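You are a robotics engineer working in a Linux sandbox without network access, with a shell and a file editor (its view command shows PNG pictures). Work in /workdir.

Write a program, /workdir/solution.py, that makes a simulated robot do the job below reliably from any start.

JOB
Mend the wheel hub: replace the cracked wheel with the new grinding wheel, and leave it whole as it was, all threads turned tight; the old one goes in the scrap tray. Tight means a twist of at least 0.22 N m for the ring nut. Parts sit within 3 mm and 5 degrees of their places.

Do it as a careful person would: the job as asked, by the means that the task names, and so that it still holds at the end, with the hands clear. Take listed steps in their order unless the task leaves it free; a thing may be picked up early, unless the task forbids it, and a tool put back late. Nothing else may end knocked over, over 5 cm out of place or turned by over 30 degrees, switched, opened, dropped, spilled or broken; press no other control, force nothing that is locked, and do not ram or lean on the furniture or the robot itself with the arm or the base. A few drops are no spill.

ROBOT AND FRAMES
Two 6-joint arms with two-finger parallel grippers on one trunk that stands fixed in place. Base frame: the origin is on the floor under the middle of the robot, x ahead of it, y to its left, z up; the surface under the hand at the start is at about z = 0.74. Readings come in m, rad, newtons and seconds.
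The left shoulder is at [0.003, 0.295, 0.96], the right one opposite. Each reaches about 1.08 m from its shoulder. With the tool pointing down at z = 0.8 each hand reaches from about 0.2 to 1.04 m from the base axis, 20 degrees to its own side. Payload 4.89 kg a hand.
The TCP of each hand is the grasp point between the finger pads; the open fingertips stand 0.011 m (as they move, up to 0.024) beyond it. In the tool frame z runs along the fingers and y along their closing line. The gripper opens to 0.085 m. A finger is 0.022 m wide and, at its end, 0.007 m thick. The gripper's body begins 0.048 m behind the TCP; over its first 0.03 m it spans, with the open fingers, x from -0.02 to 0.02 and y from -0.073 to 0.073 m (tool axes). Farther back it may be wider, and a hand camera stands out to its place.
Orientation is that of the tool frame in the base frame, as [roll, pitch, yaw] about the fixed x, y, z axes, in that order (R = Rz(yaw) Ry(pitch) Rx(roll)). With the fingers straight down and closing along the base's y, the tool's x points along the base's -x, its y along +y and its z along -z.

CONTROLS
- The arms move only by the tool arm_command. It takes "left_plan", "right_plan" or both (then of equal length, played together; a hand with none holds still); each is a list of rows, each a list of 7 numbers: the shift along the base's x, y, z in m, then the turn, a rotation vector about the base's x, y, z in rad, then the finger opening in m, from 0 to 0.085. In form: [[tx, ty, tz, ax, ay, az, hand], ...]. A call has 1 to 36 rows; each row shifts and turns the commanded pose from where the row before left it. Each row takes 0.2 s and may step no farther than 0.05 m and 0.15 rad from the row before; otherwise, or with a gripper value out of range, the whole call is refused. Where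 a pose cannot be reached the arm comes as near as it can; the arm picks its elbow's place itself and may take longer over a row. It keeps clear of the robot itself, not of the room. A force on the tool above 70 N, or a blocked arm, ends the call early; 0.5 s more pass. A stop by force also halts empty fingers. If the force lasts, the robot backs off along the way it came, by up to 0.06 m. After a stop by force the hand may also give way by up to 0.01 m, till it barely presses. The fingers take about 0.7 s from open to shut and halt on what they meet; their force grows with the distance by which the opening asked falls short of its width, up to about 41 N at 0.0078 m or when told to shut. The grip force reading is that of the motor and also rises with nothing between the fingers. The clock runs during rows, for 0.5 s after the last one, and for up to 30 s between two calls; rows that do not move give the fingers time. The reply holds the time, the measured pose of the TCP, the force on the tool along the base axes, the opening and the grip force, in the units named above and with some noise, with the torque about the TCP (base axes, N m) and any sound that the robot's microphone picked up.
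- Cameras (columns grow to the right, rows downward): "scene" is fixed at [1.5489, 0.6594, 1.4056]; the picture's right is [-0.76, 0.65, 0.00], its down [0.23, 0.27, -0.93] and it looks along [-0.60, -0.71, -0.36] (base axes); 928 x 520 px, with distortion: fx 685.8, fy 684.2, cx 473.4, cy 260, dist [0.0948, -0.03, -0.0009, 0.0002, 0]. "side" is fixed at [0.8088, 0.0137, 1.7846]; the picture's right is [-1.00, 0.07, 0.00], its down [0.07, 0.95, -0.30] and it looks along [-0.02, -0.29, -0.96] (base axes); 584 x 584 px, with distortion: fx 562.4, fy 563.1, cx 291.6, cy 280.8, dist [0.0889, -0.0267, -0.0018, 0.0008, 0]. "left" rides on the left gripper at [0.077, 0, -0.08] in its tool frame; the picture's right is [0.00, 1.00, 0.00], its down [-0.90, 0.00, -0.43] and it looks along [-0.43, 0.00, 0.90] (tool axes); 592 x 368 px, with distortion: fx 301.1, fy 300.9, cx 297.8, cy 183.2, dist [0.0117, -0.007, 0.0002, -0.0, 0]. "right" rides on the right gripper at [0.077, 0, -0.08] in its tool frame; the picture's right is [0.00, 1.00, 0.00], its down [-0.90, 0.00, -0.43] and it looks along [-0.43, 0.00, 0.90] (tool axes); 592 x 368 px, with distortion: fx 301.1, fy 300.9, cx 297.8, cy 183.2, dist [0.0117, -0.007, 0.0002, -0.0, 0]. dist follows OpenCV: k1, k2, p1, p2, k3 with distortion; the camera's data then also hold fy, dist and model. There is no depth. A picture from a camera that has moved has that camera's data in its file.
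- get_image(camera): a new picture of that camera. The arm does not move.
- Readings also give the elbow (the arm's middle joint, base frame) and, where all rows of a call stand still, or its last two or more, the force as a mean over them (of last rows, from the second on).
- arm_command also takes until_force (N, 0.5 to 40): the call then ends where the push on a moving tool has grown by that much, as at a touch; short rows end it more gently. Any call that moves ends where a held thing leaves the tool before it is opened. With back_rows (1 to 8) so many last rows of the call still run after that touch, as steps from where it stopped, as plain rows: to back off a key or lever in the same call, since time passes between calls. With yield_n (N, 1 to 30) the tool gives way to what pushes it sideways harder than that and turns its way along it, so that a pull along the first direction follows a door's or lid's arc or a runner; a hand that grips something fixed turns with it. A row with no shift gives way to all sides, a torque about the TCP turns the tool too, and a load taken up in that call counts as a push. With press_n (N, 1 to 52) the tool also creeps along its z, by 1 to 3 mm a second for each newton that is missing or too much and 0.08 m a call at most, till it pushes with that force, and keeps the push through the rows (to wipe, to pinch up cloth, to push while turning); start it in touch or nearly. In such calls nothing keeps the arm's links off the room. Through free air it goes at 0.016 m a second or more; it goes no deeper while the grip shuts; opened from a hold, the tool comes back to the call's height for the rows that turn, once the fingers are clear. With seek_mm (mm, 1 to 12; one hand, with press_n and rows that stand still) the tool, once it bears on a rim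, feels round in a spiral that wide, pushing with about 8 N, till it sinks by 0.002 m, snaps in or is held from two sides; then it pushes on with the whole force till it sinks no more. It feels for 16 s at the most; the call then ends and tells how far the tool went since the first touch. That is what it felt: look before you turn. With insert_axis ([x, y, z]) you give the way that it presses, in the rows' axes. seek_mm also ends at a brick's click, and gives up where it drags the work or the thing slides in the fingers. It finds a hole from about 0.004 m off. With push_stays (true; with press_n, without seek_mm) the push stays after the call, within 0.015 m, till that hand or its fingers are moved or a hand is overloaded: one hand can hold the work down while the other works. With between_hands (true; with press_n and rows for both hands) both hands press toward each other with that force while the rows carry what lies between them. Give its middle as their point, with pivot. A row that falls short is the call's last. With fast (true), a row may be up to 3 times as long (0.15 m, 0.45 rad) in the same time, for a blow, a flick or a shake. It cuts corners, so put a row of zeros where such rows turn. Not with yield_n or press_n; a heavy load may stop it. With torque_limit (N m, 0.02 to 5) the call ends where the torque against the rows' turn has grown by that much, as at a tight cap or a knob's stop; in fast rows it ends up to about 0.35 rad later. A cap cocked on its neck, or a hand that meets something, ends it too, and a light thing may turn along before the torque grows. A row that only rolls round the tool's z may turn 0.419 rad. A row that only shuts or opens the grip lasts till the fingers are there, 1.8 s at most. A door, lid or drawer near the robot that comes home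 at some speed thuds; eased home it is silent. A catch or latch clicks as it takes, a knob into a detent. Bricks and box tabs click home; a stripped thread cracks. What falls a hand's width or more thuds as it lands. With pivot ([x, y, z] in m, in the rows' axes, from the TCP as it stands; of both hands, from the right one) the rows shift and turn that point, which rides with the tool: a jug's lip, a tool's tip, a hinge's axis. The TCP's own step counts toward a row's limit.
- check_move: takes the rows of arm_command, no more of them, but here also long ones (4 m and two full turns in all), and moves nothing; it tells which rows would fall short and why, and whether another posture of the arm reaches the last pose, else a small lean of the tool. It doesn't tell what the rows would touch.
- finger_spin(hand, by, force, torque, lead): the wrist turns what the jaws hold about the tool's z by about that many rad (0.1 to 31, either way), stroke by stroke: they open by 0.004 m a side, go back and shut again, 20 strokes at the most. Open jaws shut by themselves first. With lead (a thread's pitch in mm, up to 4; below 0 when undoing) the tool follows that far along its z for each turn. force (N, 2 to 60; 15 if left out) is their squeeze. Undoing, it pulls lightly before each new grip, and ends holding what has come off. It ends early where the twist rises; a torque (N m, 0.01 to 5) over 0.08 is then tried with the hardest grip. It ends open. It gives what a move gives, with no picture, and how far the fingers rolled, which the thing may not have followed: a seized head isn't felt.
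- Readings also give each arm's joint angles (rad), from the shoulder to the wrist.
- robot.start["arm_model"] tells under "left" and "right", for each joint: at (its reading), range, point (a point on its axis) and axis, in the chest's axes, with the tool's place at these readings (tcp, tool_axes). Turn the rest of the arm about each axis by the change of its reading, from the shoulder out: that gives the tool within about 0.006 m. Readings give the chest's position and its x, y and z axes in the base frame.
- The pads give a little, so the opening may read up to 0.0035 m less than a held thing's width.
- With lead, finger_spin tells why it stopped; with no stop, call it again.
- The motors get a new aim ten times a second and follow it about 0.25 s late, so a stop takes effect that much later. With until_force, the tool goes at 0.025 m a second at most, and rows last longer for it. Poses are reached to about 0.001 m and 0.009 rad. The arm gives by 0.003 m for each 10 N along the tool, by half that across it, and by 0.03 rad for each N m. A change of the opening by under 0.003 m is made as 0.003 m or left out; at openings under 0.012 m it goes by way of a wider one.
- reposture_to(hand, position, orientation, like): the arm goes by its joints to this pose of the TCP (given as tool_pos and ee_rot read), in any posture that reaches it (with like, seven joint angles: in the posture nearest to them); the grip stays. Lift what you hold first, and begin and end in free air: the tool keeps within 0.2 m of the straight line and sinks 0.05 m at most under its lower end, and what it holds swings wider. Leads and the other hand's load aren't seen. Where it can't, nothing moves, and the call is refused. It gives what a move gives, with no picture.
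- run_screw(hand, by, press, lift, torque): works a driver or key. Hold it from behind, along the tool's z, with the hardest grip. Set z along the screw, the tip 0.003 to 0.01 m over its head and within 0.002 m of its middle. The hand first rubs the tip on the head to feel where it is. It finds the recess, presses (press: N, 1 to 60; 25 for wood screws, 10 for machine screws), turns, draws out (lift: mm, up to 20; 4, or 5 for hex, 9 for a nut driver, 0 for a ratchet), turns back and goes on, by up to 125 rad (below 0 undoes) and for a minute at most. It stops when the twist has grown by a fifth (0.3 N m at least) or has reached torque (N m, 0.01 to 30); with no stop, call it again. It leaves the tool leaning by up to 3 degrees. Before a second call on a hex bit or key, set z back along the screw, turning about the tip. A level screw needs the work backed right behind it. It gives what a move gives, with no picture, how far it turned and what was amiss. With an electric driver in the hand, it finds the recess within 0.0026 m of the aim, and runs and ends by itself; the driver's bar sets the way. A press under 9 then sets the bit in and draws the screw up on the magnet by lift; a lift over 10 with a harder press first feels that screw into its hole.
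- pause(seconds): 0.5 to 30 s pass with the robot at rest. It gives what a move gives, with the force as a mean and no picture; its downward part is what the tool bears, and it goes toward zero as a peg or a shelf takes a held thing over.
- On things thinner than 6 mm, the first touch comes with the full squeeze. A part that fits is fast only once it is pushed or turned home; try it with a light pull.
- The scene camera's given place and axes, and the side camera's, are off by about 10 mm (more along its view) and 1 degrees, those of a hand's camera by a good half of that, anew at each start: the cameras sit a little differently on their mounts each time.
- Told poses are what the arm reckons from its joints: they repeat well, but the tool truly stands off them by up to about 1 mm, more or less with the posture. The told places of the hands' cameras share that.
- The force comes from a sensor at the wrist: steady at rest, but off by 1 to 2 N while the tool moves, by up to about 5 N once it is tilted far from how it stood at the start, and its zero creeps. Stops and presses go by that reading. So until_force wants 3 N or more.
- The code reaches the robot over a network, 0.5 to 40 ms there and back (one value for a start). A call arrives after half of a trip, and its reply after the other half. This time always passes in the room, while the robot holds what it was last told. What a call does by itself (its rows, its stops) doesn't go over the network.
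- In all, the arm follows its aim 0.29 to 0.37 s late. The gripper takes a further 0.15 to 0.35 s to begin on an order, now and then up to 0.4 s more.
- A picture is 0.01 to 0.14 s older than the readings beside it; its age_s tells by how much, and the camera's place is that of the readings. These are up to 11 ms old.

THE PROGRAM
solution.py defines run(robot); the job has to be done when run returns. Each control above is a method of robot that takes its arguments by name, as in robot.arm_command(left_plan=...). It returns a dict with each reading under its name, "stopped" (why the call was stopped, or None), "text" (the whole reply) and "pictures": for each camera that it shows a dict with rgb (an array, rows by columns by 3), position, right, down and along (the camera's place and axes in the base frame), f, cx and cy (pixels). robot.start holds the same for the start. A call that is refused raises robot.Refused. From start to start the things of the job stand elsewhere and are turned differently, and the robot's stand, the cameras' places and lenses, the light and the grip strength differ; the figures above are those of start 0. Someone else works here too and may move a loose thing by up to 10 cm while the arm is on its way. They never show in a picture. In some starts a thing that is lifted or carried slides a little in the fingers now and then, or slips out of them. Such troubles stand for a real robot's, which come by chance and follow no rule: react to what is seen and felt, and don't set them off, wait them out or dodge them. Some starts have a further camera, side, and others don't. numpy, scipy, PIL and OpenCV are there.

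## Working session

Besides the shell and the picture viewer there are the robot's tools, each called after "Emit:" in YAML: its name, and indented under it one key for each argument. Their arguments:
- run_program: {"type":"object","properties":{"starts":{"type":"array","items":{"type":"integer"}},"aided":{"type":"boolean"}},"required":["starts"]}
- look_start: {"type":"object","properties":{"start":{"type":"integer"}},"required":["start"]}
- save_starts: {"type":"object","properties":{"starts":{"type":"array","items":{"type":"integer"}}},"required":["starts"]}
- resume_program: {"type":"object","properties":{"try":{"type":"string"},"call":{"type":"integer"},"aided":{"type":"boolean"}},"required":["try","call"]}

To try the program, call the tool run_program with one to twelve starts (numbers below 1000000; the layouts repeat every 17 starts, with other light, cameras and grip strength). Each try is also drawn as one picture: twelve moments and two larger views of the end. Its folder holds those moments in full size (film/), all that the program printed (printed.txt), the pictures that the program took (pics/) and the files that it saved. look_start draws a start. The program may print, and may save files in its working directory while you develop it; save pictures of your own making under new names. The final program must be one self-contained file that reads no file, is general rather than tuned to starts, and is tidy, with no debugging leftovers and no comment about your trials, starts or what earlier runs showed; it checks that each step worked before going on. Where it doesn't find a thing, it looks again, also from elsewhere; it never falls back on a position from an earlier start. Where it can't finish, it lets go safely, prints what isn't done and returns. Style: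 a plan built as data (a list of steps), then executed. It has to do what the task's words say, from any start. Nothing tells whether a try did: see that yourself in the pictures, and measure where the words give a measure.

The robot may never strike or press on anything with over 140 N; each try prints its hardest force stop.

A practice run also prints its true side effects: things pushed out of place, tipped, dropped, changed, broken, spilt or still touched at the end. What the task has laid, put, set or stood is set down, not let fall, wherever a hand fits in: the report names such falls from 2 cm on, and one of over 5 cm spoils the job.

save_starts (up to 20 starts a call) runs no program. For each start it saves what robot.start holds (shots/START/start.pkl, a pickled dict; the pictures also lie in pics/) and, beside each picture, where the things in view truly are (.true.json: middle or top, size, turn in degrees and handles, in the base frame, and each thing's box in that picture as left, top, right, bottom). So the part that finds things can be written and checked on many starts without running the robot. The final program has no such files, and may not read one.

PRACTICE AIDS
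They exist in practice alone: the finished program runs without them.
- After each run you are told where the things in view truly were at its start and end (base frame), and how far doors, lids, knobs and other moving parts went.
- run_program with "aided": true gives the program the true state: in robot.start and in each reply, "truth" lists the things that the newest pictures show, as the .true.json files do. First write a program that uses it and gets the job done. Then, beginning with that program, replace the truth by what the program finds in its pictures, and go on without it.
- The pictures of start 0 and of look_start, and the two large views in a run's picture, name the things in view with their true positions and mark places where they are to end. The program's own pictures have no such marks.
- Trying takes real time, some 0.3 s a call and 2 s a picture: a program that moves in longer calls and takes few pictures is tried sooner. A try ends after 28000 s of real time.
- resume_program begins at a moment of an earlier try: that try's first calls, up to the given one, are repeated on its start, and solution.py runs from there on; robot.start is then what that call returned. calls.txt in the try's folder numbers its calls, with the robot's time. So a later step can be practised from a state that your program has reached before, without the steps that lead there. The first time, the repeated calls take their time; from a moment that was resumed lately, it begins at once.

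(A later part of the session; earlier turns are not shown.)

```bash
cd /workdir; ls; ls dev; wc -l src/*.py; cat dev/build.sh
```

```text
__pycache__
dev
pics
runs
shots
solution.py
src
start0
build.sh
e1.py
e10.py
e11.py
e12.py
e2.py
e3.py
e4.py
e5.py
e6.py
e7.py
e8.py
e9.py
ed.py
kin.py
kin0.py
lib0.py
lib1.py
mont.py
off.py
plan0.py
plan1.py
plan2.py
s2.sh
src_v1
src_v2
src_v3
src_v4
sum.py
sum2.py
t1.py
t10.py
t11.py
t12.py
t13.py
t14.py
t15.py
t16.py
t17.py
t18.py
t19.py
t2.py
t20.py
t21.py
t22.py
t23.py
t24.py
t25.py
t26.py
t27.py
t3.py
t4.py
t5.py
t6.py
t7.py
t8.py
t9.py
tail.py
x_back.py
x_body.py
x_both.py
x_drop.py
x_edge.py
x_flip.py
x_look.py
x_res.py
x_res2.py
x_rim.py
  122 src/a_head.py
  395 src/b_vis.py
  112 src/c_arm.py
  161 src/d_hand.py
 1084 src/e_job.py
   31 src/f_run.py
 1905 total
#!/bin/sh
cd /workdir; if [ "$1" = final ]; then cat src/[a-f]_*.py > solution.py; else cat src/[a-f]_*.py dev/tail.py $1 > solution.py; fi; python3 -m py_compile solution.py && wc -l solution.py
```

```bash
cd /workdir; cat src/e_job.py
```

```text
# ---------------------------------------------------------------- the job

OVER_SPINDLE = SPINDLE_TOP + .018    # underside of a part that passes over the spindle
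OVER_TRAY = TRAY_RIM + .024          # and of one that passes over the tray
STROKE = 2.8                         # rad that the wrist rolls to either side
ROOM = .012                          # between the arm and things, where it can be had
WALL = .0634                         # across a wheel, from a finger in its bore to its rim
PINCH = .046                         # from the fingertips to the middle of a pinched wheel


def between(poses, count):
    """These poses, with each straight way from one to the next cut in that many pieces."""
    way = poses[:1]
    for (place, tool), (next_place, next_tool) in zip(poses, poses[1:]):
        spin = Rotation.from_matrix(next_tool @ tool.T).as_rotvec()
        way += [(place + share * (next_place - place), turn(share * spin) @ tool)
                for share in np.arange(1, count + 1) / count]
    return way


def grip_height(part):
    """From a part's underside up to the TCP that holds it."""
    return part.tips + fingertip(part.width)


class Job:
    def __init__(self, robot):
        self.robot = robot
        self.hands = [Hand(robot, side) for side in ("left", "right")]
        self.hand = self.hands[0]
        self.hub = self.spare = self.tray = None    # feet of both wheels, middle of the tray
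        self.tray_yaw = 0.0
        self.row = 0.0       # heading from the hub to the new wheel; the tray lies the other way
        self.front = 1       # +1 where the robot stands to the left of that row
        self.spots = {}      # each small part's place on the bench
        self.lying = {}      # where each loose part was last
        self.views = []
        self.level = False   # whether the arm is in its posture for level fingers
        self.held = None     # foot and axis, in the tool's axes, of a wheel held by its wall
        self.hub_yaw = 0.0   # heading of the level fingers at the hub
        self.thread_top = self.nut_height = NUT.seat    # heights of the nut's underside

    @property
    def down(self):
        return downward(self.row)

    def on_row(self, origin, along, across, z):
        return at(origin + along * heading(self.row)
                  + across * self.front * heading(self.row + np.pi / 2), z)

    # ------------------------------------------------------------ finding

    def find_hub(self):
        pictures = self.robot.start["pictures"]
        self.views = [View(picture) for name, picture in pictures.items()
                      if name not in ("left", "right")]
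        self.views += [hand.view(pictures[hand.side]) for hand in self.hands]
        for hand in self.hands:
            hand.open(.085)
        if self.try_hubs(self.views):
            return
        for swing in (0, .7, -.7):
            for hand in self.hands:
                self.clear_for(hand)
                hand.go(at([.5, .5 * hand.arm.base[1]], 1.25), downward(swing))
                self.views.append(hand.look())
                if self.try_hubs(self.views[-1:]):
                    return
        raise Trouble("the hub is nowhere to be seen")

    def clear_for(self, hand):
        """Work with this hand, the other one waiting before its own shoulder."""
        self.hand = hand
        for other in self.hands:
            rest = at(other.arm.base + [.29, 0, 0], 1.25)
            if other is not hand and np.linalg.norm(other.place - rest) > .02:
                raised = at(other.place, max(other.place[2], 1.15))
                other.travel((raised, None), (rest, downward(0)))

    def try_hubs(self, views):
        """Look closely at each likely place in these views."""
        hits = [hit for view in views for hit in search(view, HUB, [.7, 0, WHEEL_SEAT], .6, 2)]
        for score, foot in sorted(hits, key=lambda hit: -hit[0])[:3]:
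            hand = min(self.hands, key=lambda hand: apart(hand.arm.base, foot))
            over = at(foot - [.05, 0, 0], 1.06)
            if score < .35 or hand.arm.joints(over, downward(0)) is None:
                continue
            self.clear_for(hand)
            hand.go(over, downward(0))
            view = hand.look()
            hits = search(view, HUB, foot, .08, 1)
            if hits and hits[0][0] > .35:
                self.hub = hits[0][1]
                self.views.append(view)
                return True
        return False

    def calibrate(self):
        """Fit the hub's axis and the camera's mount to pictures from all round the hub."""
        hand, first = self.hand, self.views.pop()
        for rise in 0, .015, .03:
            views = [first]
            for z, wrist in (.98, -2.1), (.92, 0), (.98, 2.1):
                hand.go(at(self.hub, z + rise))
                hand.play(hand.roll_rows(wrist) + hand.rows())
                views.append(hand.look())
            hand.play(hand.roll_rows(0))
            self.hub, mount = rough_mount(views, HUB, self.hub)
            self.hub, _, hand.mount, share = fit(views, HUB, self.hub, (.02, .02, 0), mount=mount,
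                                                 reaches=(12, 8, 5, 3, 2, 2))
            if share > .8:
                self.views += views
                return
        raise Trouble("the pictures of the hub don't agree")

    def sight(self, finder):
        """The best (score, ...) that finder gets from the pictures so far, or from new ones."""
        best = max((finder(view) for view in self.views), key=lambda hit: hit[0])
        for wrist in (0, 1.4, 2.8, -1.4, -2.8, 0):
            if best[0] > .55 and abs(self.hand.wrist) < 1.5:
                return best
            self.hand.go(at(self.hub - [.1, 0, 0], 1.15))
            self.hand.play(self.hand.roll_rows(wrist) + self.hand.rows())
            best = max(best, finder(self.hand.look()), key=lambda hit: hit[0])
        if best[0] > .55:
            return best
        raise Trouble("the new wheel or the tray is nowhere to be seen")

    def survey(self):
        """Find the new wheel, the tray and room for the small parts."""
        hand = self.hand
        self.spare = self.sight(lambda view: (search(view, WHEEL, at(self.hub, STAND_TOP), .45, 1)
                                              or [(0, None)])[0])[1]
        _, self.tray, self.tray_yaw = self.sight(lambda view: find_tray(view, self.hub, .45))
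        self.row = bearing(self.hub, self.spare)
        self.front = -np.sign(self.hub @ heading(self.row + np.pi / 2))
        across = downward(self.row - self.front * np.pi / 2)
        hand.go(self.on_row(self.hub, 0, .06, 1.02), across)
        views = self.views[-4:] + [hand.look()]
        self.hub, _, hand.mount, _ = fit(views, HUB, self.hub, (.02, .02, 0), mount=hand.mount)
        self.spare = self.spot_wheel(views[-1], self.spare, .13, STAND_TOP, self.spare)
        self.row = bearing(self.hub, self.spare)
        for back, z in ((.17, 1.04), (.10, 1.12)):
            hand.go(self.on_row(self.tray, -back, .10, z), across)
            view = hand.look()
            self.update_tray(view, .5)
            if self.choose_spots(view):
                return
        raise Trouble("there is no room on the bench for the parts")

    def spot_wheel(self, view, near, reach, z, otherwise=None):
        for score, foot in search(view, WHEEL, at(near, z), reach, 1):
            if score > .55:
                return fit([view], WHEEL, foot, (.005, .005, 0))[0]
        return otherwise

    def update_tray(self, view, least):
        share, middle, yaw = find_tray(view, self.tray, .12)
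        if share > least:
            self.tray, self.tray_yaw = middle, yaw
        return share > least

    def gap_to_tray(self, points):
        return gap_to_box(points, self.tray, self.tray_yaw, TRAY_HALF, TRAY_RIM)

    def choose_spots(self, view):
        """Four places on the bare bench, on the tray's far side from the hub."""
        points = bare_bench(view, self.on_row(self.tray, -.17, 0, BENCH), .048)
        offsets = (points - self.hub) @ turn(self.row * UP) * [1, self.front, 1]
        keep = (self.gap_to_tray(points) > .06) & (offsets[:, 1] > -.10) & (offsets[:, 0] < -.2)
        points, offsets = points[keep], offsets[keep]
        points = points[np.argsort(-offsets[:, 0] - .25 * np.minimum(offsets[:, 1], .05))]
        for space in np.arange(.088, .07, -.002):
            spots = []
            for point in points:
                if len(spots) < 4 and all(apart(point, spot) > space for spot in spots):
                    if self.hand.arm.joints(point, self.down) is not None:
                        spots.append(point)
            if len(spots) == 4:
                self.spots = dict(zip((CAP, NUT, WASHER, FLANGE), spots))
                return True
        return False

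    def look_down(self, point, height, swing=0.0):
        """A picture from that high over a point, higher or aslant as the arm needs; or None."""
        z = max(point[2] + height, self.safe_height(point))
        for rise, lean in [(rise, 0) for rise in (0, .03, .06, .09, .12)] + [(0, .25), (0, .5)]:
            tool = self.outward(point, lean) @ downward(self.row + swing)
            place = point + tool[:, 2] * (z + rise - point[2]) / tool[2, 2]
            if (self.clearance([(place, tool)], .085, False) > 0
                    and self.hand.reaches(*self.hop_way(place, tool))):
                self.hop(place, tool)
                return self.hand.look()
        return None

    def outward(self, point, lean):
        """The turn that points downward fingers at that place away from the shoulder."""
        away = at(point - self.hand.arm.base, 0)
        return turn(lean * np.cross(away, UP) / np.linalg.norm(away))

    def locate(self, part):
        """Middle and axis of a loose part."""
        near, half = self.lying[part], part.shape.height / 2
        self.hand.open(.085)
        view = self.look_down(near, .12) if np.array_equal(near, self.spots[part]) else None
        for score, foot in search(view, part.shape, near, .02, 1) if view else ():
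            foot, _, _, share = fit([view], part.shape, foot, (.005, .005, 0))
            if score > .5 and share > .65 and apart(foot, near) < .004:
                return foot + half * UP, UP
        tried = [place for other, place in self.lying.items() if other is not part]
        for middle, height, reach in (near, .26, .2), (self.tray, .35, .35), (self.hub, .3, .2):
            for swing in 0, 1.57, -1.57:
                view = self.look_down(at(middle, BENCH), height, swing)
                if view is None:
                    continue
                self.update_tray(view, .5)
                for foot in self.likely_feet(view, part, middle, reach, tried):
                    pose = self.confirm(part, foot)
                    if pose:
                        return pose
            del tried[len(self.lying) - 1:]
        raise Trouble(f"the {part.name} is nowhere to be seen")

    def likely_feet(self, view, part, middle, reach, tried):
        """The two places in a view that look most like a part and weren't tried yet."""
        hits = [hit for z in (BENCH, TRAY_FLOOR + WHEEL.height, FLANGE.seat)
                for hit in likely(view, part.shape, at(middle, z), reach)
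                if z < WHEEL_SEAT or apart(hit[1], self.hub) < WHEEL.radius]
        hits += search(view, part.shape, at(self.hub, part.seat), .004, 1)
        feet = []
        for score, foot in sorted(hits, key=lambda hit: -hit[0]):
            new = all(apart(foot, other) > .02 for other in tried)
            if new and score > .2 and len(feet) < 2 and self.gap_to_back(foot[None])[0] > -.04:
                feet.append(foot)
                tried.append(foot)
        return feet

    def confirm(self, part, foot):
        """A part's middle and axis from two close pictures, or None if it isn't there."""
        views = []
        for swing in (1.3, 0):
            views.append(self.look_down(foot, .12, swing))
            hits = views[-1] and likely(views[-1], part.shape, foot, .035)
            if not hits or hits[0][0] < .25:
                return None
            foot = hits[0][1]
        return resting_pose(views, part.shape, foot)

    # ------------------------------------------------------------ small parts

    def safe_height(self, place):
        """The lowest that the empty hand may hover there."""
        return SPINDLE_TOP + .04 if apart(place, self.hub) < .16 else BENCH + .09

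    def hop_way(self, place, tool):
        """The poses that take the empty hand up, over and down to a pose."""
        here = self.hand.place
        if apart(place, here) < .01:
            return [(place, tool)]
        z = max(self.safe_height(place), self.safe_height(here))
        return [(at(here, max(z, here[2])), None), (at(place, max(z, place[2])), tool),
                (place, tool)]

    def hop(self, place, tool):
        self.hand.travel(*self.hop_way(place, tool))

    def take_from_hub(self, part, pull):
        hand = self.hand
        hand.open(part.width + .018)
        if not (self.reach_down(at(self.hub, part.seat + grip_height(part)), self.down)
                and hand.grasp(part.width)):
            raise Trouble(f"the {part.name} isn't between the fingers")
        self.lift_off(part, pull)

    def above(self, place, tool):
        """From where the hand comes down to a pose, along its fingers."""
        return place + tool[:, 2] / tool[2, 2] * max(.03, self.safe_height(place) - .03 - place[2])

    def reach_down(self, place, tool):
        """Bring the open hand down round a part; tells whether the way was free."""
        hand = self.hand
        self.hop(self.above(place, tool), tool)
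        hand.settle(self.above(place, tool), tool)
        if hand.feel(place, tool, 8, .005):
            return False
        hand.settle(place, tool)
        return True

    def lift_off(self, part, pull):
        hand, z = self.hand, OVER_SPINDLE + grip_height(part)
        for _ in range(3):
            if not hand.feel_to(z, pull, .005):
                return
            hand.play(hand.rows(count=2), yield_n=2)
        raise Trouble(f"the {part.name} doesn't come off")

    def carry(self, part, place, z):
        """Carry a part, low over what is in the way, till its underside is at z over place."""
        hand, lift = self.hand, grip_height(part)
        stops = [hand.place, place]
        tray_between = np.prod((stops - self.tray) @ heading(self.row)) < -.01
        if tray_between:
            stops.insert(1, self.tray)
        line = np.concatenate([np.linspace(a, b, int(apart(a, b) / .024) + 1, endpoint=False)
                               for a, b in zip(stops, stops[1:])] + [[place]])
        over_wheel = FLANGE.seat + .024
        heights = np.interp([apart(point, self.hub) for point in line], [.06, .09, .125, .17],
                            [OVER_SPINDLE, over_wheel, over_wheel, OVER_TRAY])
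        way = [at(point, height + lift) for point, height in zip(line, heights)]
< truncated lines 310-772 >
...barred)
            hand.go(*way[0])
            if self.slide_in(way[1:6]):
                break
            barred.append(self.hub_yaw)
        else:
            raise Trouble("the fingers don't get round the old wheel")
        hand.settle(*way[5])
        if not hand.grasp(WHEEL.height):
            raise Trouble("the old wheel isn't between the fingers")
        self.lift_wheel(OVER_SPINDLE - WHEEL_SEAT)
        hand.go(*way[6])

    def lay_in_tray(self, pile=0.0):
        """Lay the pinched wheel flat in the tray, which is already filled that high."""
        hand = self.hand
        for _ in range(3):
            yaw, = self.best_way([(yaw,) for yaw in self.yaws(5)],
                                 lambda yaw: ([pose[:2] for pose in self.tray_way(yaw, pile)], .03),
                                 "reach the tray", self.level)
            hand.go(*self.tray_way(yaw, pile)[0][:2])
            before = self.tray
            self.update_tray(hand.look(), .25)
            if apart(before, self.tray) < .008:
                break
        way = self.tray_way(yaw, pile)
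        hand.go(way[1][0] + .018 * UP, way[1][1])
        hand.feel_to(way[1][0][2] - .008, 3, .002)
        hand.load = 0.0
        for place, tool, hand.opening in way[2:]:
            hand.play(hand.way([(place, tool)], .008, .05) + hand.rows())
        hand.go(hand.place + .06 * UP)
        if self.spot_wheel(hand.look(), self.tray, .06, TRAY_FLOOR + pile) is None:
            raise Lost("the wheel isn't seen in the tray")

    def lift_wheel(self, by):
        hand = self.hand
        z = hand.place[2] + by
        for _ in range(3):
            if not hand.feel_to(z, 15, .005):
                return
            hand.play(hand.rows(count=2), yield_n=2)
        raise Trouble("the wheel is stuck")

    def face_new_wheel(self, barred):
        """Bring the level hand before the new wheel and measure it; gives the yaw and pitch."""
        hand = self.hand
        for _ in range(3):
            choices = [(yaw, pitch) for pitch in (8, 10, 12) for yaw in self.yaws(2, barred)]
            choice = self.best_way(choices, lambda *choice: (self.spare_way(*choice), .035),
                                   "reach the new wheel")
            before, views = self.spare, []
            for stage in (0, 1):
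                hand.go(*self.spare_way(*choice)[stage])
                views.append(hand.look())
                self.spare = self.spot_wheel(views[-1], self.spare, .13, STAND_TOP, self.spare)
                if apart(before, self.spare) > .008:
                    break
            else:
                self.spare, _, _, share = fit(views, WHEEL, self.spare, (.005, .005, 0))
                if share > .55:
                    return choice
        raise Lost("the new wheel isn't seen on its stand")

    def fetch_new_wheel(self):
        hand, barred = self.hand, []
        hand.open(.035)
        self.change_posture(True)
        for _ in range(3):
            yaw, pitch = self.face_new_wheel(barred)
            way = self.spare_way(yaw, pitch)
            if self.slide_in(way[1:5]):
                break
            barred.append(yaw)
        else:
            raise Trouble("the fingers don't get round the new wheel")
        hand.open(.022)
        hand.opening = 0.0
        hand.play(hand.rows(.007 * UP, count=4) + hand.rows(count=3))
        if not hand.grasp(WHEEL.height):
            raise Trouble("the new wheel isn't between the fingers")
        self.lift_wheel(.022)
        hand.go(*way[6])

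    def wheel_in_hand(self):
        """How far the wheel has slid out of the pinch, as the hand camera sees it."""
        hand = self.hand
        held = hand.place + (fingertip(WHEEL.height) + PINCH) * hand.tool[:, 2]
        return edge_on(hand.look(), WHEEL.radius, held, hand.tool[:, 2]) * hand.tool[:, 2]

    def mount_new_wheel(self):
        hand, way = self.hand, self.hub_way(self.hub_yaw)
        place, tool = way[5]
        hand.go(*way[6])
        for _ in range(3):
            over = place + (OVER_SPINDLE - WHEEL_SEAT) * UP
            hand.settle(over - self.wheel_in_hand(), tool)
            if self.lower_onto_spindle(place[2], .012):
                break
            self.lift_wheel(over[2] - hand.place[2])
        else:
            raise Trouble("the new wheel doesn't go onto the spindle")
        self.leave_wheel(way)
        self.change_posture(False)
        self.seat_wheel()

    def leave_wheel(self, way):
        """Draw the fingers off the wheel on the hub, which may be on its seat or still above it."""
        hand = self.hand
        proud = np.clip(hand.place[2] - way[5][0][2], 0, .008)
        hand.open(.03 + proud)
        for rise in proud / 2, 0, proud + .003:
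            if not any(hand.feel(place + rise * UP, tool, 8, .005) for place, tool in way[4:1:-1]):
                if hand.feel(*way[1], 8, .005):
                    break
                return hand.go(*way[0])
        raise Trouble("the fingers don't get clear of the wheel")

    def seat_wheel(self):
        if not self.push_home(FLANGE.seat, .05, 12):
            raise Trouble("the wheel doesn't sit at its height")

    # ------------------------------------------------------------ a lost wheel

    def retrieve_wheel(self, old):
        """Find a lost wheel; tells whether it is where it is to end.

        If not, it is afterwards back where it was at first.  One that stands on its edge is
        laid flat in the tray on the way.
        """
        print(f"The {'old' if old else 'new'} wheel isn't where it should be; looking for it.")
        hand, near = self.hand, at(self.hand.place, BENCH)
        if self.level:
            near = at(near + .07 * hand.tool[:, 2], BENCH)
            hand.feel_to(max(hand.place[2], .93), 8, .005)
            self.change_posture(False)
        if old:
            self.check_tray()
        for _ in range(5):
            hand.open(.08)
            views, foot, lean = self.locate_wheel(near, old)
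            if apart(foot, self.hub) < .025:
                self.seat_wheel()
                return not old
            if self.in_tray(foot) if old else self.on_stand(foot, lean):
                return old
            with suppress(Lost):
                if leaning(lean)[2, 2] < .6:
                    if self.take_by_rim(foot, lean):
                        self.lay_in_tray(0.0 if old else WHEEL.height)
                elif self.take_by_wall(views, foot, lean):
                    self.put_wheel(self.tray if old else self.spare)
            near = at(hand.place, BENCH)
        raise Trouble("the wheel can't be put right")

    def in_tray(self, foot):
        return foot[2] < TRAY_FLOOR + .005 and gap_to_box(foot[None], self.tray, self.tray_yaw,
                                                          TRAY_HALF, 1.0)[0] < -.06

    def on_stand(self, foot, lean):
        return np.linalg.norm(foot - self.spare) < .006 and np.linalg.norm(lean) < .06

    def locate_wheel(self, near, old):
        """Two views of the old or the new wheel, with its foot and lean."""
        for point in near, self.hub, self.tray, self.spare:
            views = [self.look_down(at(point, BENCH), .28, swing) for swing in (1.4, -1.4)]
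            views = [view for view in views if view]
            fits = [fit(views, WHEEL, foot, (.02, .02, .02), lean, reaches=(12, 8, 5, 3, 2))
                    for view in views for foot, lean in label_poses(view)]
            for foot, lean, _, share in sorted(fits, key=lambda found: -found[3]):
                other = self.on_stand(foot, lean) if old else self.in_tray(foot)
                if share > .55 and not other:
                    return views, foot, lean
        raise Trouble("the wheel is nowhere to be seen")

    def take_by_rim(self, foot, lean):
        """Pinch a wheel that stands on its edge and lift it; tells whether it is held.

        Its faces are alike; a pinched wheel falls far edge first, so the far face counts as top.
        """
        hand, normal = self.hand, leaning(lean)[:, 2]
        middle, downhill = foot + WHEEL.height / 2 * normal, normal[2] * normal - UP
        normal = normal * np.sign(normal @ (UP + .2 * heading(self.row)))
        hand.open(.04)
        for side, slant in product((1, -1), (0, .25, -.25, .5, -.5, .75, -.75)):
            y = side * self.front * normal
            z = turn(slant * normal) @ downhill / np.linalg.norm(downhill)
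            tool = np.c_[np.cross(y, z), y, z]
            place = middle - (PINCH + fingertip(WHEEL.height)) * z
            way = [(place - .06 * z, tool), (place, tool)]
            if self.clearance(way, .04, False) > 0 and hand.reaches(*self.hop_way(*way[0]), way[1]):
                break
        else:
            raise Trouble("the hand can't get at the wheel's rim")
        self.hop(*way[0])
        if not (self.slide_in(way) and hand.grasp(WHEEL.height)):
            hand.open(.04)
            hand.go(*way[0])
            return False
        self.lift_wheel(.03)
        beside_hub = self.hub + .1 * (hand.place - self.hub) / apart(hand.place, self.hub)
        hand.travel((at(beside_hub, 1.05), None), (at(self.tray, 1.05), self.down))
        return True

    @staticmethod
    def wall_pose(foot, lean, yaw, side, skew):
        """One finger in a wheel's bore, that on the tool's given side at its rim."""
        tilt = leaning(lean)
        tool = tilt @ downward(yaw) @ turn([0, skew, 0])
        depth = (.010 - .008 * abs(np.sin(skew))) / np.cos(skew)
        bore = foot + WHEEL.height * tilt[:, 2]
        return bore + tool @ [0, side * (WHEEL.radius - WALL / 2), depth - fingertip(WALL)], tool

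    def wall_grip(self, foot, lean):
        """The yaw, side and skew that take a wheel by its wall with the most room."""
        def worth(yaw, side, skew):
            place, tool = self.wall_pose(foot, lean, yaw, side, skew)
            finger = place + np.array([[x, side * .048, z] for x in (-.011, .011)
                                       for z in (.01, -.02, -.05)]) @ tool.T
            way = [(place + shift, tool) for shift in (-.07 * tool[:, 2], 0, .015 * UP)]
            gap = self.clearance(way, .08, False)
            gap = min(gap, 4 * gap, self.gap_to_things(finger).min())
            return gap - .01 * abs(skew) - .001 * abs(yaw - self.row)

        grips = [(self.row + swing, side, skew) for swing in np.linspace(-2.4, 2.4, 17)
                 for side in (-1, 1) for skew in np.linspace(-.75, .75, 11)]
        for value, grip in sorted(((worth(*grip), grip) for grip in grips), reverse=True)[:30]:
            place, tool = self.wall_pose(foot, lean, *grip)
            way = self.hop_way(place - .07 * tool[:, 2], tool) + [(place, tool)]
            if value > -.04 and self.hand.reaches(*way):
                return grip
        raise Trouble("the hand can't get at the wheel")

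    def take_by_wall(self, views, foot, lean):
        """Pick up a wheel that lies or leans; tells whether it is held."""
        hand = self.hand
        hand.go(at(foot + (hand.arm.base - foot) * .2, 1.0), self.down)
        grip = self.wall_grip(foot, lean)
        place, tool = self.wall_pose(foot, lean, *grip)
        back = -.07 * tool[:, 2]
        self.hop(place + back, tool)
        foot, lean, _, share = fit(views + [hand.look()], WHEEL, foot, (.005, .005, .005), lean)
        if share < .55:
            return False
        place, tool = self.wall_pose(foot, lean, *grip)
        hand.settle(place + .4 * back, tool)
        if hand.feel(place, tool, 6, .004) or not hand.grasp(WALL):
            hand.open(.08)
            hand.go(place + back, tool)
            return False
        self.held = tool.T @ (foot - hand.place), tool.T @ leaning(lean)[:, 2]
        from_hub = at(foot - self.hub, 0) * max(.125 / apart(foot, self.hub) - 1, 0)
        for shift in .012 * UP, back + from_hub:
            hand.feel(place + shift, None, 20, .005)
        return True

    def put_wheel(self, foot):
        """Lay a wheel that is held by its wall down there, as level as the arm's reach allows."""
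        hand = self.hand
        line = np.linspace(hand.place + hand.tool @ self.held[0], foot, 20)
        over_hub = any(apart(point, self.hub) < .11 for point in line)
        high = (SPINDLE_TOP if over_hub else foot[2]) + .05
        hand.go(at(hand.place, max(hand.place[2], high + .03)))
        offset, normal = self.held
        seen, lean, _, share = fit([hand.look()], WHEEL, hand.place + hand.tool @ offset,
                                   (.01, .01, .01), lean_of(hand.tool @ normal),
                                   reaches=(24, 16, 12, 8, 5, 3, 2))
        if share > .55:
            offset, normal = hand.tool.T @ (seen - hand.place), hand.tool.T @ leaning(lean)[:, 2]
        level = leaning(-lean_of(hand.tool @ normal)) @ hand.tool
        for tilt in np.arange(0, .5, .05):
            for roll in sorted(np.linspace(-2.8, 2.8, 29), key=abs):
                tool = self.outward(foot, tilt) @ turn(roll * UP) @ level
                place = foot + STAND_RADIUS * np.sin(tilt) * UP - tool @ offset
                way = [(place + (high - foot[2]) * UP, tool), (place + .025 * UP, tool),
                       (place - .005 * UP, tool)]
                if self.clearance(way[:2], WALL, False) > .006 and hand.reaches(*way):
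                    hand.travel(*way[:2])
                    hand.settle(*way[1])
                    hand.feel(*way[2], 4, .002)
                    hand.open(.08)
                    return hand.go(hand.place - .06 * tool[:, 2])
        raise Trouble("there is no way to lay the wheel down")

    # ------------------------------------------------------------ the end

    def inspect(self):
        hand = self.hand
        hand.go(hand.place + .04 * UP)
        hand.open(.085)
        hand.go(self.on_row(self.hub, -.1, .06, 1.05), downward(self.row - self.front * np.pi / 2))
        view = hand.look()
        if not any(score > .5 for score, _ in search(view, HUB, self.hub, .004, 1)):
            raise Trouble("the hub doesn't look whole")
        self.update_tray(view, .2)
        if self.spot_wheel(view, self.tray, .04, TRAY_FLOOR) is None:
            raise Trouble("the old wheel isn't seen in the tray")

    def let_go(self):
        """Set down whatever is held, where it is, and lift the hand clear."""
        hand = self.hand
        failures = Trouble, self.robot.Refused
        with suppress(*failures):
            while hand.load and hand.place[2] > BENCH and not hand.feel_to(hand.place[2] - .02):
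                pass
        with suppress(*failures):
            hand.open(min(hand.load + .014, .085) if hand.load else max(hand.width, .014))
        with suppress(*failures):
            hand.feel(hand.place - .04 * hand.tool[:, 2], None, 6, .005)
        with suppress(*failures):
            hand.feel_to(max(hand.place[2], 1.0), 6, .005)
```

```bash
cd /workdir; sed -n 308,775p src/e_job.py
```

```text
                            [OVER_SPINDLE, over_wheel, over_wheel, OVER_TRAY])
        way = [at(point, height + lift) for point, height in zip(line, heights)]
        hand.travel((way[0], None), *[(point, self.down) for point in way + [at(place, z + lift)]])

    def with_part(self, part, take, deliver):
        """Take a part and deliver it; if it slips out on the way, pick it up again."""
        for _ in range(4):
            try:
                take()
                return deliver()
            except Lost:
                print(f"The {part.name} slipped out of the fingers; looking for it.")
                self.lying[part] = at(self.hand.place, BENCH)
                take = lambda: self.pick_up(part)
        raise Trouble(f"the {part.name} keeps slipping out")

    def set_aside(self, part):
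        self.carry(part, self.spots[part], BENCH + .02)
        self.set_down(part)

    def set_down(self, part):
        """Lower a part that hangs over its spot till it bears on the bench."""
        if not self.hand.feel_to(BENCH - .006 + grip_height(part), 3, .002):
            raise Trouble(f"the bench isn't under the {part.name}")
        self.lying[part] = self.spots[part]
        self.hand.open(part.width + .018)

    def remove(self, part, pull=10):
        self.with_part(part, lambda: self.take_from_hub(part, pull), lambda: self.set_aside(part))

    def pick_up(self, part, facing=UP):
        """Take a loose part from straight above, after putting it right if it lies badly.

        Where both its faces look the same, the one toward facing counts as its top.
        """
        hand, barred = self.hand, []
        for _ in range(10):
            middle, axis = self.locate(part)
            self.lying[part] = at(middle, max(middle[2] - part.shape.height / 2, BENCH))
            axis = -axis if part.two_faced and axis @ facing < 0 else axis
            width = part.width if axis[2] > .5 else 2 * part.shape.radius
            hand.open(min(width + .011, .085))
            place, tool = self.grip_pose(part, middle, axis, width, barred)
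            if not (self.reach_down(place, tool) and hand.grasp(width)):
                barred.append(tool[:, 1])
                hand.open(min(width + .011, .085))
                hand.feel(hand.place - .04 * tool[:, 2], None, 10, .005)
                continue
            held = tool.T @ (middle - place), tool.T @ axis
            self.lift_clear(part, middle)
            if min(axis[2], -tool[2, 2]) > .999:
                del self.lying[part]
                return
            facing = self.put_right(part, *held)
        raise Trouble(f"the {part.name} can't be picked up")

    def lift_clear(self, part, middle):
        """Get a part off the spindle, or out from under the wheel's rim."""
        hand, distance = self.hand, apart(middle, self.hub)
        under = WHEEL.radius + part.shape.radius + .005 - distance
        if distance < .03:
            self.lift_off(part, 30)
        elif under > 0 and middle[2] < WHEEL_SEAT:
            hand.feel_to(hand.place[2] + .026, 6, .005)
            hand.feel(hand.place + at(middle - self.hub, 0) * under / distance, None, 6, .005)

    def room(self, part, middle, place, tool, width):
        """The least gap between the hand, open round a loose part, and what lies about."""
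        joints = self.hand.arm.joints(place, tool)
        if joints is None:
            return -1.0
        fingers = [np.r_[place + tool @ [x, side * (width / 2 + out), fingertip(width) - back], 0]
                   for x in (-.011, .011) for side in (-1, 1)
                   for out, back in ((.0125, 0), (.018, .03))]
        body = self.hand.arm.balls(joints, width + .011)
        points, radii = np.split(np.concatenate([fingers, body]), [3], axis=1)
        beyond = gap_to_box(np.r_[[middle], points], self.tray, self.tray_yaw, TRAY_HALF - .002, 9)
        posts = [(self.hub, WHEEL.radius, FLANGE.seat), (self.hub, .012, SPINDLE_TOP),
                 (self.spare, WHEEL.radius, STAND_TOP + WHEEL.height)]
        posts += [(foot, other.shape.radius, foot[2] + other.shape.height)
                  for other, foot in self.lying.items() if other is not part]
        gaps = [np.maximum(np.sign(beyond[0]) * beyond[1:] - .002, points[:, 2] - TRAY_RIM),
                self.gap_to_back(points) + .02]
        gaps += [gap_to_post(points, *post) for post in posts if post[2] > middle[2]]
        return min((np.array(gaps) - radii.T).min(), (body[:, 2] - body[:, 3]).min() - BENCH)

    def grips(self, part, middle, axis, width):
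        """The (place, tool) poses, not too far aslant, that take a part across its width."""
        tilt, (_, bottom, top) = leaning(lean_of(axis)), part.shape.solids[0]
        for swing, skew in product(np.arange(-3, 3.1, .25), np.arange(-18, 19) * .15):
            tool = tilt @ downward(self.row + swing) @ turn([0, skew, 0])
            rise = part.tips + .011 * abs(np.sin(skew)) - .005 * np.hypot(*axis[:2])
            if abs(axis[2]) > .5:
                tips = middle + (rise - part.shape.height / 2) * np.sign(axis[2]) * axis
            else:
                tips = middle + (bottom + top - part.shape.height) / 2 * axis + .005 * tool[:, 2]
            if tool[2, 2] < -.48 and abs(tool[2, 1]) < .3 and rise < part.shape.height - .001:
                yield tips - fingertip(width) * tool[:, 2], tool

    def grip_pose(self, part, middle, axis, width, barred):
        """The grip nearest along the part's axis that has room and isn't along a barred line."""
        def cost(grip):
            tool = grip[1]
            skew = np.arccos(np.clip(-tool[:, 2] @ axis, -1, 1))
            turned = Rotation.from_matrix(tool @ self.down.T).magnitude()
            return (skew + abs(tool[2, 1]) + .05 * turned
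                    + .5 * sum(abs(tool[:, 1] @ line) > .96 for line in barred))

        best, least = None, 6.0
        for place, tool in sorted(self.grips(part, middle, axis, width), key=cost):
            price = cost((place, tool))
            if price >= least:
                break
            gap = min(self.room(part, middle, place - back * tool[:, 2], tool, width)
                      for back in (-.001, .02, .04))
            price += 500 * max(.003 - gap, 0)
            if price < least and self.hand.reaches(*self.hop_way(self.above(place, tool), tool),
                                                   (place, tool)):
                best, least = (place, tool), price
        if best is None:
            raise Trouble(f"the hand can't get at the {part.name}")
        return best

    def put_right(self, part, offset, axis):
        """Lay a part down on its spot, as upright as the hand can turn it; gives its axis then.

        offset and axis are its middle and its axis in the tool's axes.
        """
        hand, spot, shape = self.hand, self.spots[part], part.shape
        skew, overturned = np.arctan2(axis[0], -axis[2]), (hand.tool @ axis)[2] < .5
        high = max(OVER_TRAY + shape.radius, hand.place[2] + .02)
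        hand.feel_to(high, 15, .005)
        for slant in np.linspace(np.clip(skew, -1, 1), 0, 11):
            tilt = abs(skew - slant)
            rise = shape.radius * np.sin(tilt) + shape.height / 2 * abs(np.cos(tilt))
            middle = spot + rise * UP
            tools = [downward(self.row + swing) @ turn([0, slant, 0])
                     for swing in np.arange(-2.5, 2.6, .25)]
            for tool in sorted(tools, key=lambda tool: -np.trace(tool @ hand.tool.T)):
                place = middle - tool @ offset
                way = [(point, tool) for point in (at(place, high), place + .015 * UP,
                                                   place - .008 * UP, place - .04 * tool[:, 2])]
                if self.room(part, middle, place, tool, hand.load) > .004 and hand.reaches(*way):
                    hand.travel(*way[:2])
                    hand.feel(*way[2], 3, .002)
                    hand.open(min(hand.load + .018, .085))
                    hand.go(*way[3])
                    self.lying[part] = at(place, BENCH) if overturned else spot
                    return tool @ axis
        raise Trouble(f"there is no way to lay the {part.name} down")

    def lower_onto_spindle(self, z, slack):
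        """Lower what is held till the TCP is at z, feeling for the spindle where it stops."""
        hand = self.hand
        for spiral in (4, 6, 9, 12):
            for force in 4, 8:
                hand.feel_to(z - .006, force)
                if hand.place[2] < z + slack:
                    return True
            hand.press(8, seek_mm=spiral)
            if hand.place[2] < z + slack:
                return True
        return False

    def in_hand(self, part):
        """How far a part has slid in the fingers, as the hand camera sees it."""
        hand = self.hand
        view, held = hand.look(), hand.place - grip_height(part) * UP
        feet = np.array([held + x * hand.tool[:, 0] - z * UP for x in np.arange(-.008, .0081, .0005)
                         for z in np.arange(-.002, .014, .0005)])
        aside = np.linalg.norm((feet - held)[:, :2], axis=1)
        scores = edge_match(view, part.shape, feet) - 5 * aside
        foot, _, _, share = fit([view], part.shape, feet[scores.argmax()], (.002, .002, .002),
                                reaches=(3, 2))
        slide = (foot - held) * (share > .5)
        return at(slide * (apart(foot, held) > .0025), min(slide[2], 0))

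    def bring_to_spindle(self, part, z):
        """Carry a part over the spindle and lower it till its underside is at z."""
        hand, lift = self.hand, grip_height(part)
        self.carry(part, self.hub, OVER_SPINDLE)
        for _ in range(3):
            slide = self.in_hand(part)
            hand.settle(at(self.hub - slide, OVER_SPINDLE + lift), self.down)
            if self.lower_onto_spindle(z + lift - slide[2], .008):
                hand.load = 0.0
                return
            self.lift_off(part, 15)
        raise Trouble(f"the {part.name} doesn't go onto the spindle")

    def push_home(self, top, opening, force):
        """Feel a part's top with the fingertips and push it down if it stands proud."""
        hand, z = self.hand, top + fingertip(opening)
        for swing in (0, 1.57, -.8):
            self.hop(at(self.hub, SPINDLE_TOP + .035), downward(self.row + swing))
            hand.open(opening)
            if not hand.feel_to(z - .004, 4, .004):
                return False
            if hand.place[2] > z + .0015:
                hand.press(force)
            if hand.place[2] < z + .002:
                return True
        return False

    def refit(self, part):
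        self.with_part(part, lambda: self.pick_up(part),
                       lambda: self.bring_to_spindle(part, part.seat))
        self.hand.open(part.width + .018)
        if not self.push_home(part.seat + part.shape.height, .031, 12):
            raise Trouble(f"the {part.name} doesn't sit at its height")

    def refit_cap(self):
        self.with_part(CAP, lambda: self.pick_up(CAP),
                       lambda: self.bring_to_spindle(CAP, CAP.seat + .003))
        self.hand.press(24)
        self.hand.open(CAP.width + .018)
        if not self.push_home(CAP.seat + CAP.shape.height, .012, 28):
            raise Trouble("the cap doesn't go home")

    # ------------------------------------------------------------ the nut

    def regrip_nut(self, z, wrist, opening=0.0):
        """Let the nut go, roll the wrist and take the nut again, its underside being at z."""
        hand = self.hand
        hand.opening, hand.load = NUT.width + .015, 0.0
        hand.play(hand.rows() + hand.roll_rows(wrist))
        y = hand.tool[:, 1]
        hand.settle(at(self.hub, z + grip_height(NUT)), downward(np.arctan2(-y[0], y[1])))
        hand.open(opening)
        if abs(hand.width - NUT.width) > .004:
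            raise Trouble("the nut isn't between the fingers")

    def nut_is_caught(self):
        return self.hand.feel_to(self.hand.place[2] + .006, 6, .002)

    def unscrew(self):
        hand, z = self.hand, NUT.seat
        hand.open(NUT.width + .015)
        if not self.reach_down(at(self.hub, z + grip_height(NUT)), self.down):
            raise Trouble("the fingers don't get round the nut")
        for _ in range(12):
            self.regrip_nut(z, STROKE)
            rise = PITCH * STROKE / np.pi
            hand.play(hand.roll_rows(-STROKE, rise))
            z += rise
            if not self.nut_is_caught():
                self.thread_top = z
                return self.lift_nut()
        raise Trouble("the nut doesn't come off")

    def lift_nut(self):
        self.hand.load = NUT.width
        self.lift_off(NUT, 8)
        self.hand.play(self.hand.roll_rows(0))

    def remove_nut(self):
        self.with_part(NUT, self.unscrew, lambda: self.set_aside(NUT))

    def set_nut_on(self):
        """Set the nut on the thread; upside down it slides past, and is then turned over."""
        hand = self.hand
        for facing in [UP] + 4 * [-UP]:
            self.with_part(NUT, lambda: self.pick_up(NUT, facing),
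                           lambda: self.bring_to_spindle(NUT, self.thread_top))
            hand.play(hand.roll_rows(STROKE), press_n=4, torque_limit=.3)
            if hand.place[2] - grip_height(NUT) > (self.thread_top + NUT.seat) / 2 - .002:
                return
            self.with_part(NUT, self.lift_nut, lambda: self.set_aside(NUT))
        raise Trouble("the nut slides past the thread")

    def start_nut(self):
        """Turn the nut till it has caught."""
        hand, z = self.hand, self.thread_top - PITCH / 2
        for _ in range(4):
            self.regrip_nut(z, -STROKE)
            hand.play(hand.roll_rows(STROKE), press_n=4, torque_limit=.3)
            if self.nut_is_caught():
                self.nut_height = z - PITCH * STROKE / np.pi
                return
            hand.feel_to(z - .004 + grip_height(NUT), 3, .002)
        raise Trouble("the nut doesn't catch on the thread")

    def tighten_nut(self):
        hand, z = self.hand, self.nut_height
        for _ in range(12):
            self.regrip_nut(z, -STROKE, NUT.width - .004)
            sink = PITCH * STROKE / np.pi
            stopped = hand.play(hand.roll_rows(STROKE, -sink, .16), torque_limit=.2)
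            z = max(z - sink, NUT.seat)
            if stopped and self.snug(z):
                hand.opening = NUT.width + .015
                hand.play(hand.rows() + hand.roll_rows(0))
                if self.push_home(NUT.seat + NUT.shape.height, .031, 4):
                    return
                raise Trouble("the nut is tight above its seat")
        raise Trouble("the nut doesn't get tight")

    def snug(self, z):
        """Turn the nut in small steps, reading the twist; tells whether it got tight."""
        hand = self.hand
        self.regrip_nut(z, -1)
        for _ in range(25):
            hand.play(hand.rows(spin=-.04 * UP, count=2) + hand.rows(count=2))
            twist = hand.reading("torque")[2]
            if twist > TWIST:
                print(f"The nut holds a twist of {twist:.2f} N m.")
                return True
        return False

    # ------------------------------------------------------------ the wheels

    def pinch_pose(self, foot, yaw, pitch, tips, rise=0.0, aside=0.0):
        """The hand with its fingertips that far from the middle of a wheel."""
        tool = sideways(yaw, np.radians(pitch), self.front)
        middle = foot + UP * (WHEEL.height / 2 + rise)
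        return middle - tips * heading(yaw) + tool @ [aside, 0, -fingertip(WHEEL.height)], tool

    def gap_to_back(self, points):
        """From points to what may lean at the back of the bench."""
        before = (points - self.hub) @ heading(self.row + np.pi / 2) * self.front
        return .82 * (before + .11) + .57 * (points[:, 2] - BENCH)

    def gap_to_things(self, points):
        """From points to the tray, the hub, the stand and the back of the bench."""
        return np.min([self.gap_to_tray(points),
                       gap_to_post(points, self.hub, .012, SPINDLE_TOP),
                       gap_to_post(points, self.hub, FLANGE.shape.radius, WHEEL_SEAT),
                       gap_to_box(points, self.hub, self.row, .06, BENCH + .012),
                       gap_to_post(points, self.spare, STAND_RADIUS, STAND_TOP),
                       self.gap_to_back(points)], axis=0)

    def clearance(self, poses, opening, level=True):
        """The least gap between the arm and the things on the bench over these poses."""
        least = ROOM
        for place, tool in poses:
            joints = self.hand.arm.joints(place, tool, level)
            if joints is None:
                return -1.0
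            balls = self.hand.arm.balls(joints, opening)
            points, radii = balls[:, :3], balls[:, 3]
            least = min(least, (self.gap_to_things(points) - radii).min(),
                        2 * (points[:, 2] - BENCH - radii).min(),
                        (joints[3] - .17) * .15, (2.72 - opening - abs(joints[5])) * .1)
        return least

    def best_way(self, choices, poses_of, what, level=True):
        """The first choice that keeps the arm clear of things and of its limits, else the best."""
        def works(choice):
            return self.level != level or self.hand.reaches(*poses_of(*choice)[0])

        tight = []
        for choice in choices:
            poses, opening = poses_of(*choice)
            gap = self.clearance(between(poses, 2), opening, level)
            if gap >= ROOM and works(choice):
                return choice
            if -.008 < gap < ROOM:
                tight.append((gap, choice))
        for _, choice in sorted(tight, reverse=True):
            if works(choice):
                return choice
        raise Trouble(f"there is no way for the hand to {what}")

    def yaws(self, step, barred=()):
        """Headings from the robot's side of the row, those nearest to a slant first."""
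        slants = sorted(np.arange(-10, 80, step), key=lambda slant: abs(slant - 35))
        yaws = [self.row - self.front * np.radians(slant) for slant in slants]
        return [yaw for yaw in yaws if all(abs(yaw - other) > .02 for other in barred)]

    def hub_way(self, yaw):
        return [self.pinch_pose(self.hub, yaw, *stage) for stage in (
            (15, .087, .12), (15, .087, .02), (15, .087), (15, .062), (9, .049), (0, PINCH),
            (0, PINCH, .10))]

    def spare_way(self, yaw, pitch):
        slope = np.radians(pitch)
        rise = .0175 / np.cos(slope) - (WHEEL.radius - PINCH) * np.tan(slope) - .0105
        way = [self.pinch_pose(self.spare, yaw, pitch, *stage) for stage in (
            (.16, .15), (.078, .09, .034), (.078, rise + .005, .034), (.062, rise + .002, .017),
            (PINCH, rise), (PINCH, .03))]
        return way + [self.pinch_pose(self.spare - .06 * heading(self.row), yaw, pitch, PINCH, .11)]

    def tray_way(self, yaw, pile):
        """Poses and openings that set the wheel's far edge down and let its near edge follow."""
        way = []
        for pitch, opening, edge, back in (
                (24, .014, .16, 0), (24, .014, .061, 0), (24, .032, .061, 0), (36, .05, .051, 0),
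                (48, .066, .042, 0), (60, .07, .033, 0), (60, .07, .033, .016),
                (60, .07, .12, .016)):
            tool = sideways(yaw, np.radians(pitch), self.front)
            span = np.sqrt((2 * WHEEL.radius) ** 2 - min(edge, .061) ** 2)
            ahead = WHEEL.radius - .005 - pile - span - back
            rim = self.tray + ahead * heading(yaw) + (pile + edge) * UP
            way.append((rim + (WHEEL.radius - PINCH - fingertip(opening)) * tool[:, 2]
                        + opening / 2 * tool[:, 1] * np.sign(tool[2, 1]), tool, opening))
        return way

    def change_posture(self, level):
        """Go into the posture for level fingers, or into that for fingers down."""
        hand = self.hand
        if level == self.level:
            return
        downs = [(self.on_row(self.hub, -back, 0, 1.05), self.down) for back in (.3, .2, .38)]
        levels = [(self.on_row(self.hub, -.1, 0, 1.05),
                   sideways(self.row - self.front * slant, .2, self.front))
                  for slant in (0, .2, .4, .6, .8, 1.0)]
        levels = [pose for pose in levels
                  if self.clearance(between([pose, self.hub_way(self.hub_yaw)[0]], 7), .03) > 0]
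        starts, ends = (downs, levels) if level else (levels, downs)
        for start in starts:
            way = (at(hand.place, max(hand.place[2], .95)), None), start
            if hand.arm.joints(*start, self.level) is not None and hand.reaches(*way):
                hand.travel(*way)
                if hand.reposture(ends, level):
                    self.level = level
                    return
        raise Trouble("the arm can't change its posture")

    def check_tray(self):
        self.hop(self.on_row(self.tray, -.05, 0, 1.05), self.down)
        if not self.update_tray(self.hand.look(), .4):
            _, self.tray, self.tray_yaw = self.sight(lambda view: find_tray(view, self.hub, .45))

    def plan_hub_way(self, barred):
        self.hub_yaw, = self.best_way([(yaw,) for yaw in self.yaws(1.5, barred)],
                                      lambda yaw: (self.hub_way(yaw), .03), "reach the hub's wheel")
        return self.hub_way(self.hub_yaw)

    def scrap_old_wheel(self):
        self.check_tray()
        for _ in range(3):
            with suppress(Lost):
                self.take_old_wheel()
                return self.lay_in_tray()
            if self.retrieve_wheel(old=True):
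                return
        raise Trouble("the old wheel keeps slipping out")

    def fit_new_wheel(self):
        for _ in range(3):
            with suppress(Lost):
                self.fetch_new_wheel()
                return self.mount_new_wheel()
            if self.retrieve_wheel(old=False):
                return
        raise Trouble("the new wheel keeps slipping out")

    def slide_in(self, way):
        """Feel along a way round a wheel's rim; tells whether it was free, and else backs out."""
        hand = self.hand
        hand.settle(*way[0])
        for count, pose in enumerate(way[1:]):
            if hand.feel(*pose, 8, .005):
                for back in way[count::-1]:
                    hand.feel(*back, 12, .005)
                return False
        return True

    def take_old_wheel(self):
        hand, barred = self.hand, []
        self.plan_hub_way(barred)
        hand.open(.03)
        self.change_posture(True)
        for _ in range(3):
            way = self.plan_hub_way(barred)
            hand.go(*way[0])
            if self.slide_in(way[1:6]):
                break
```

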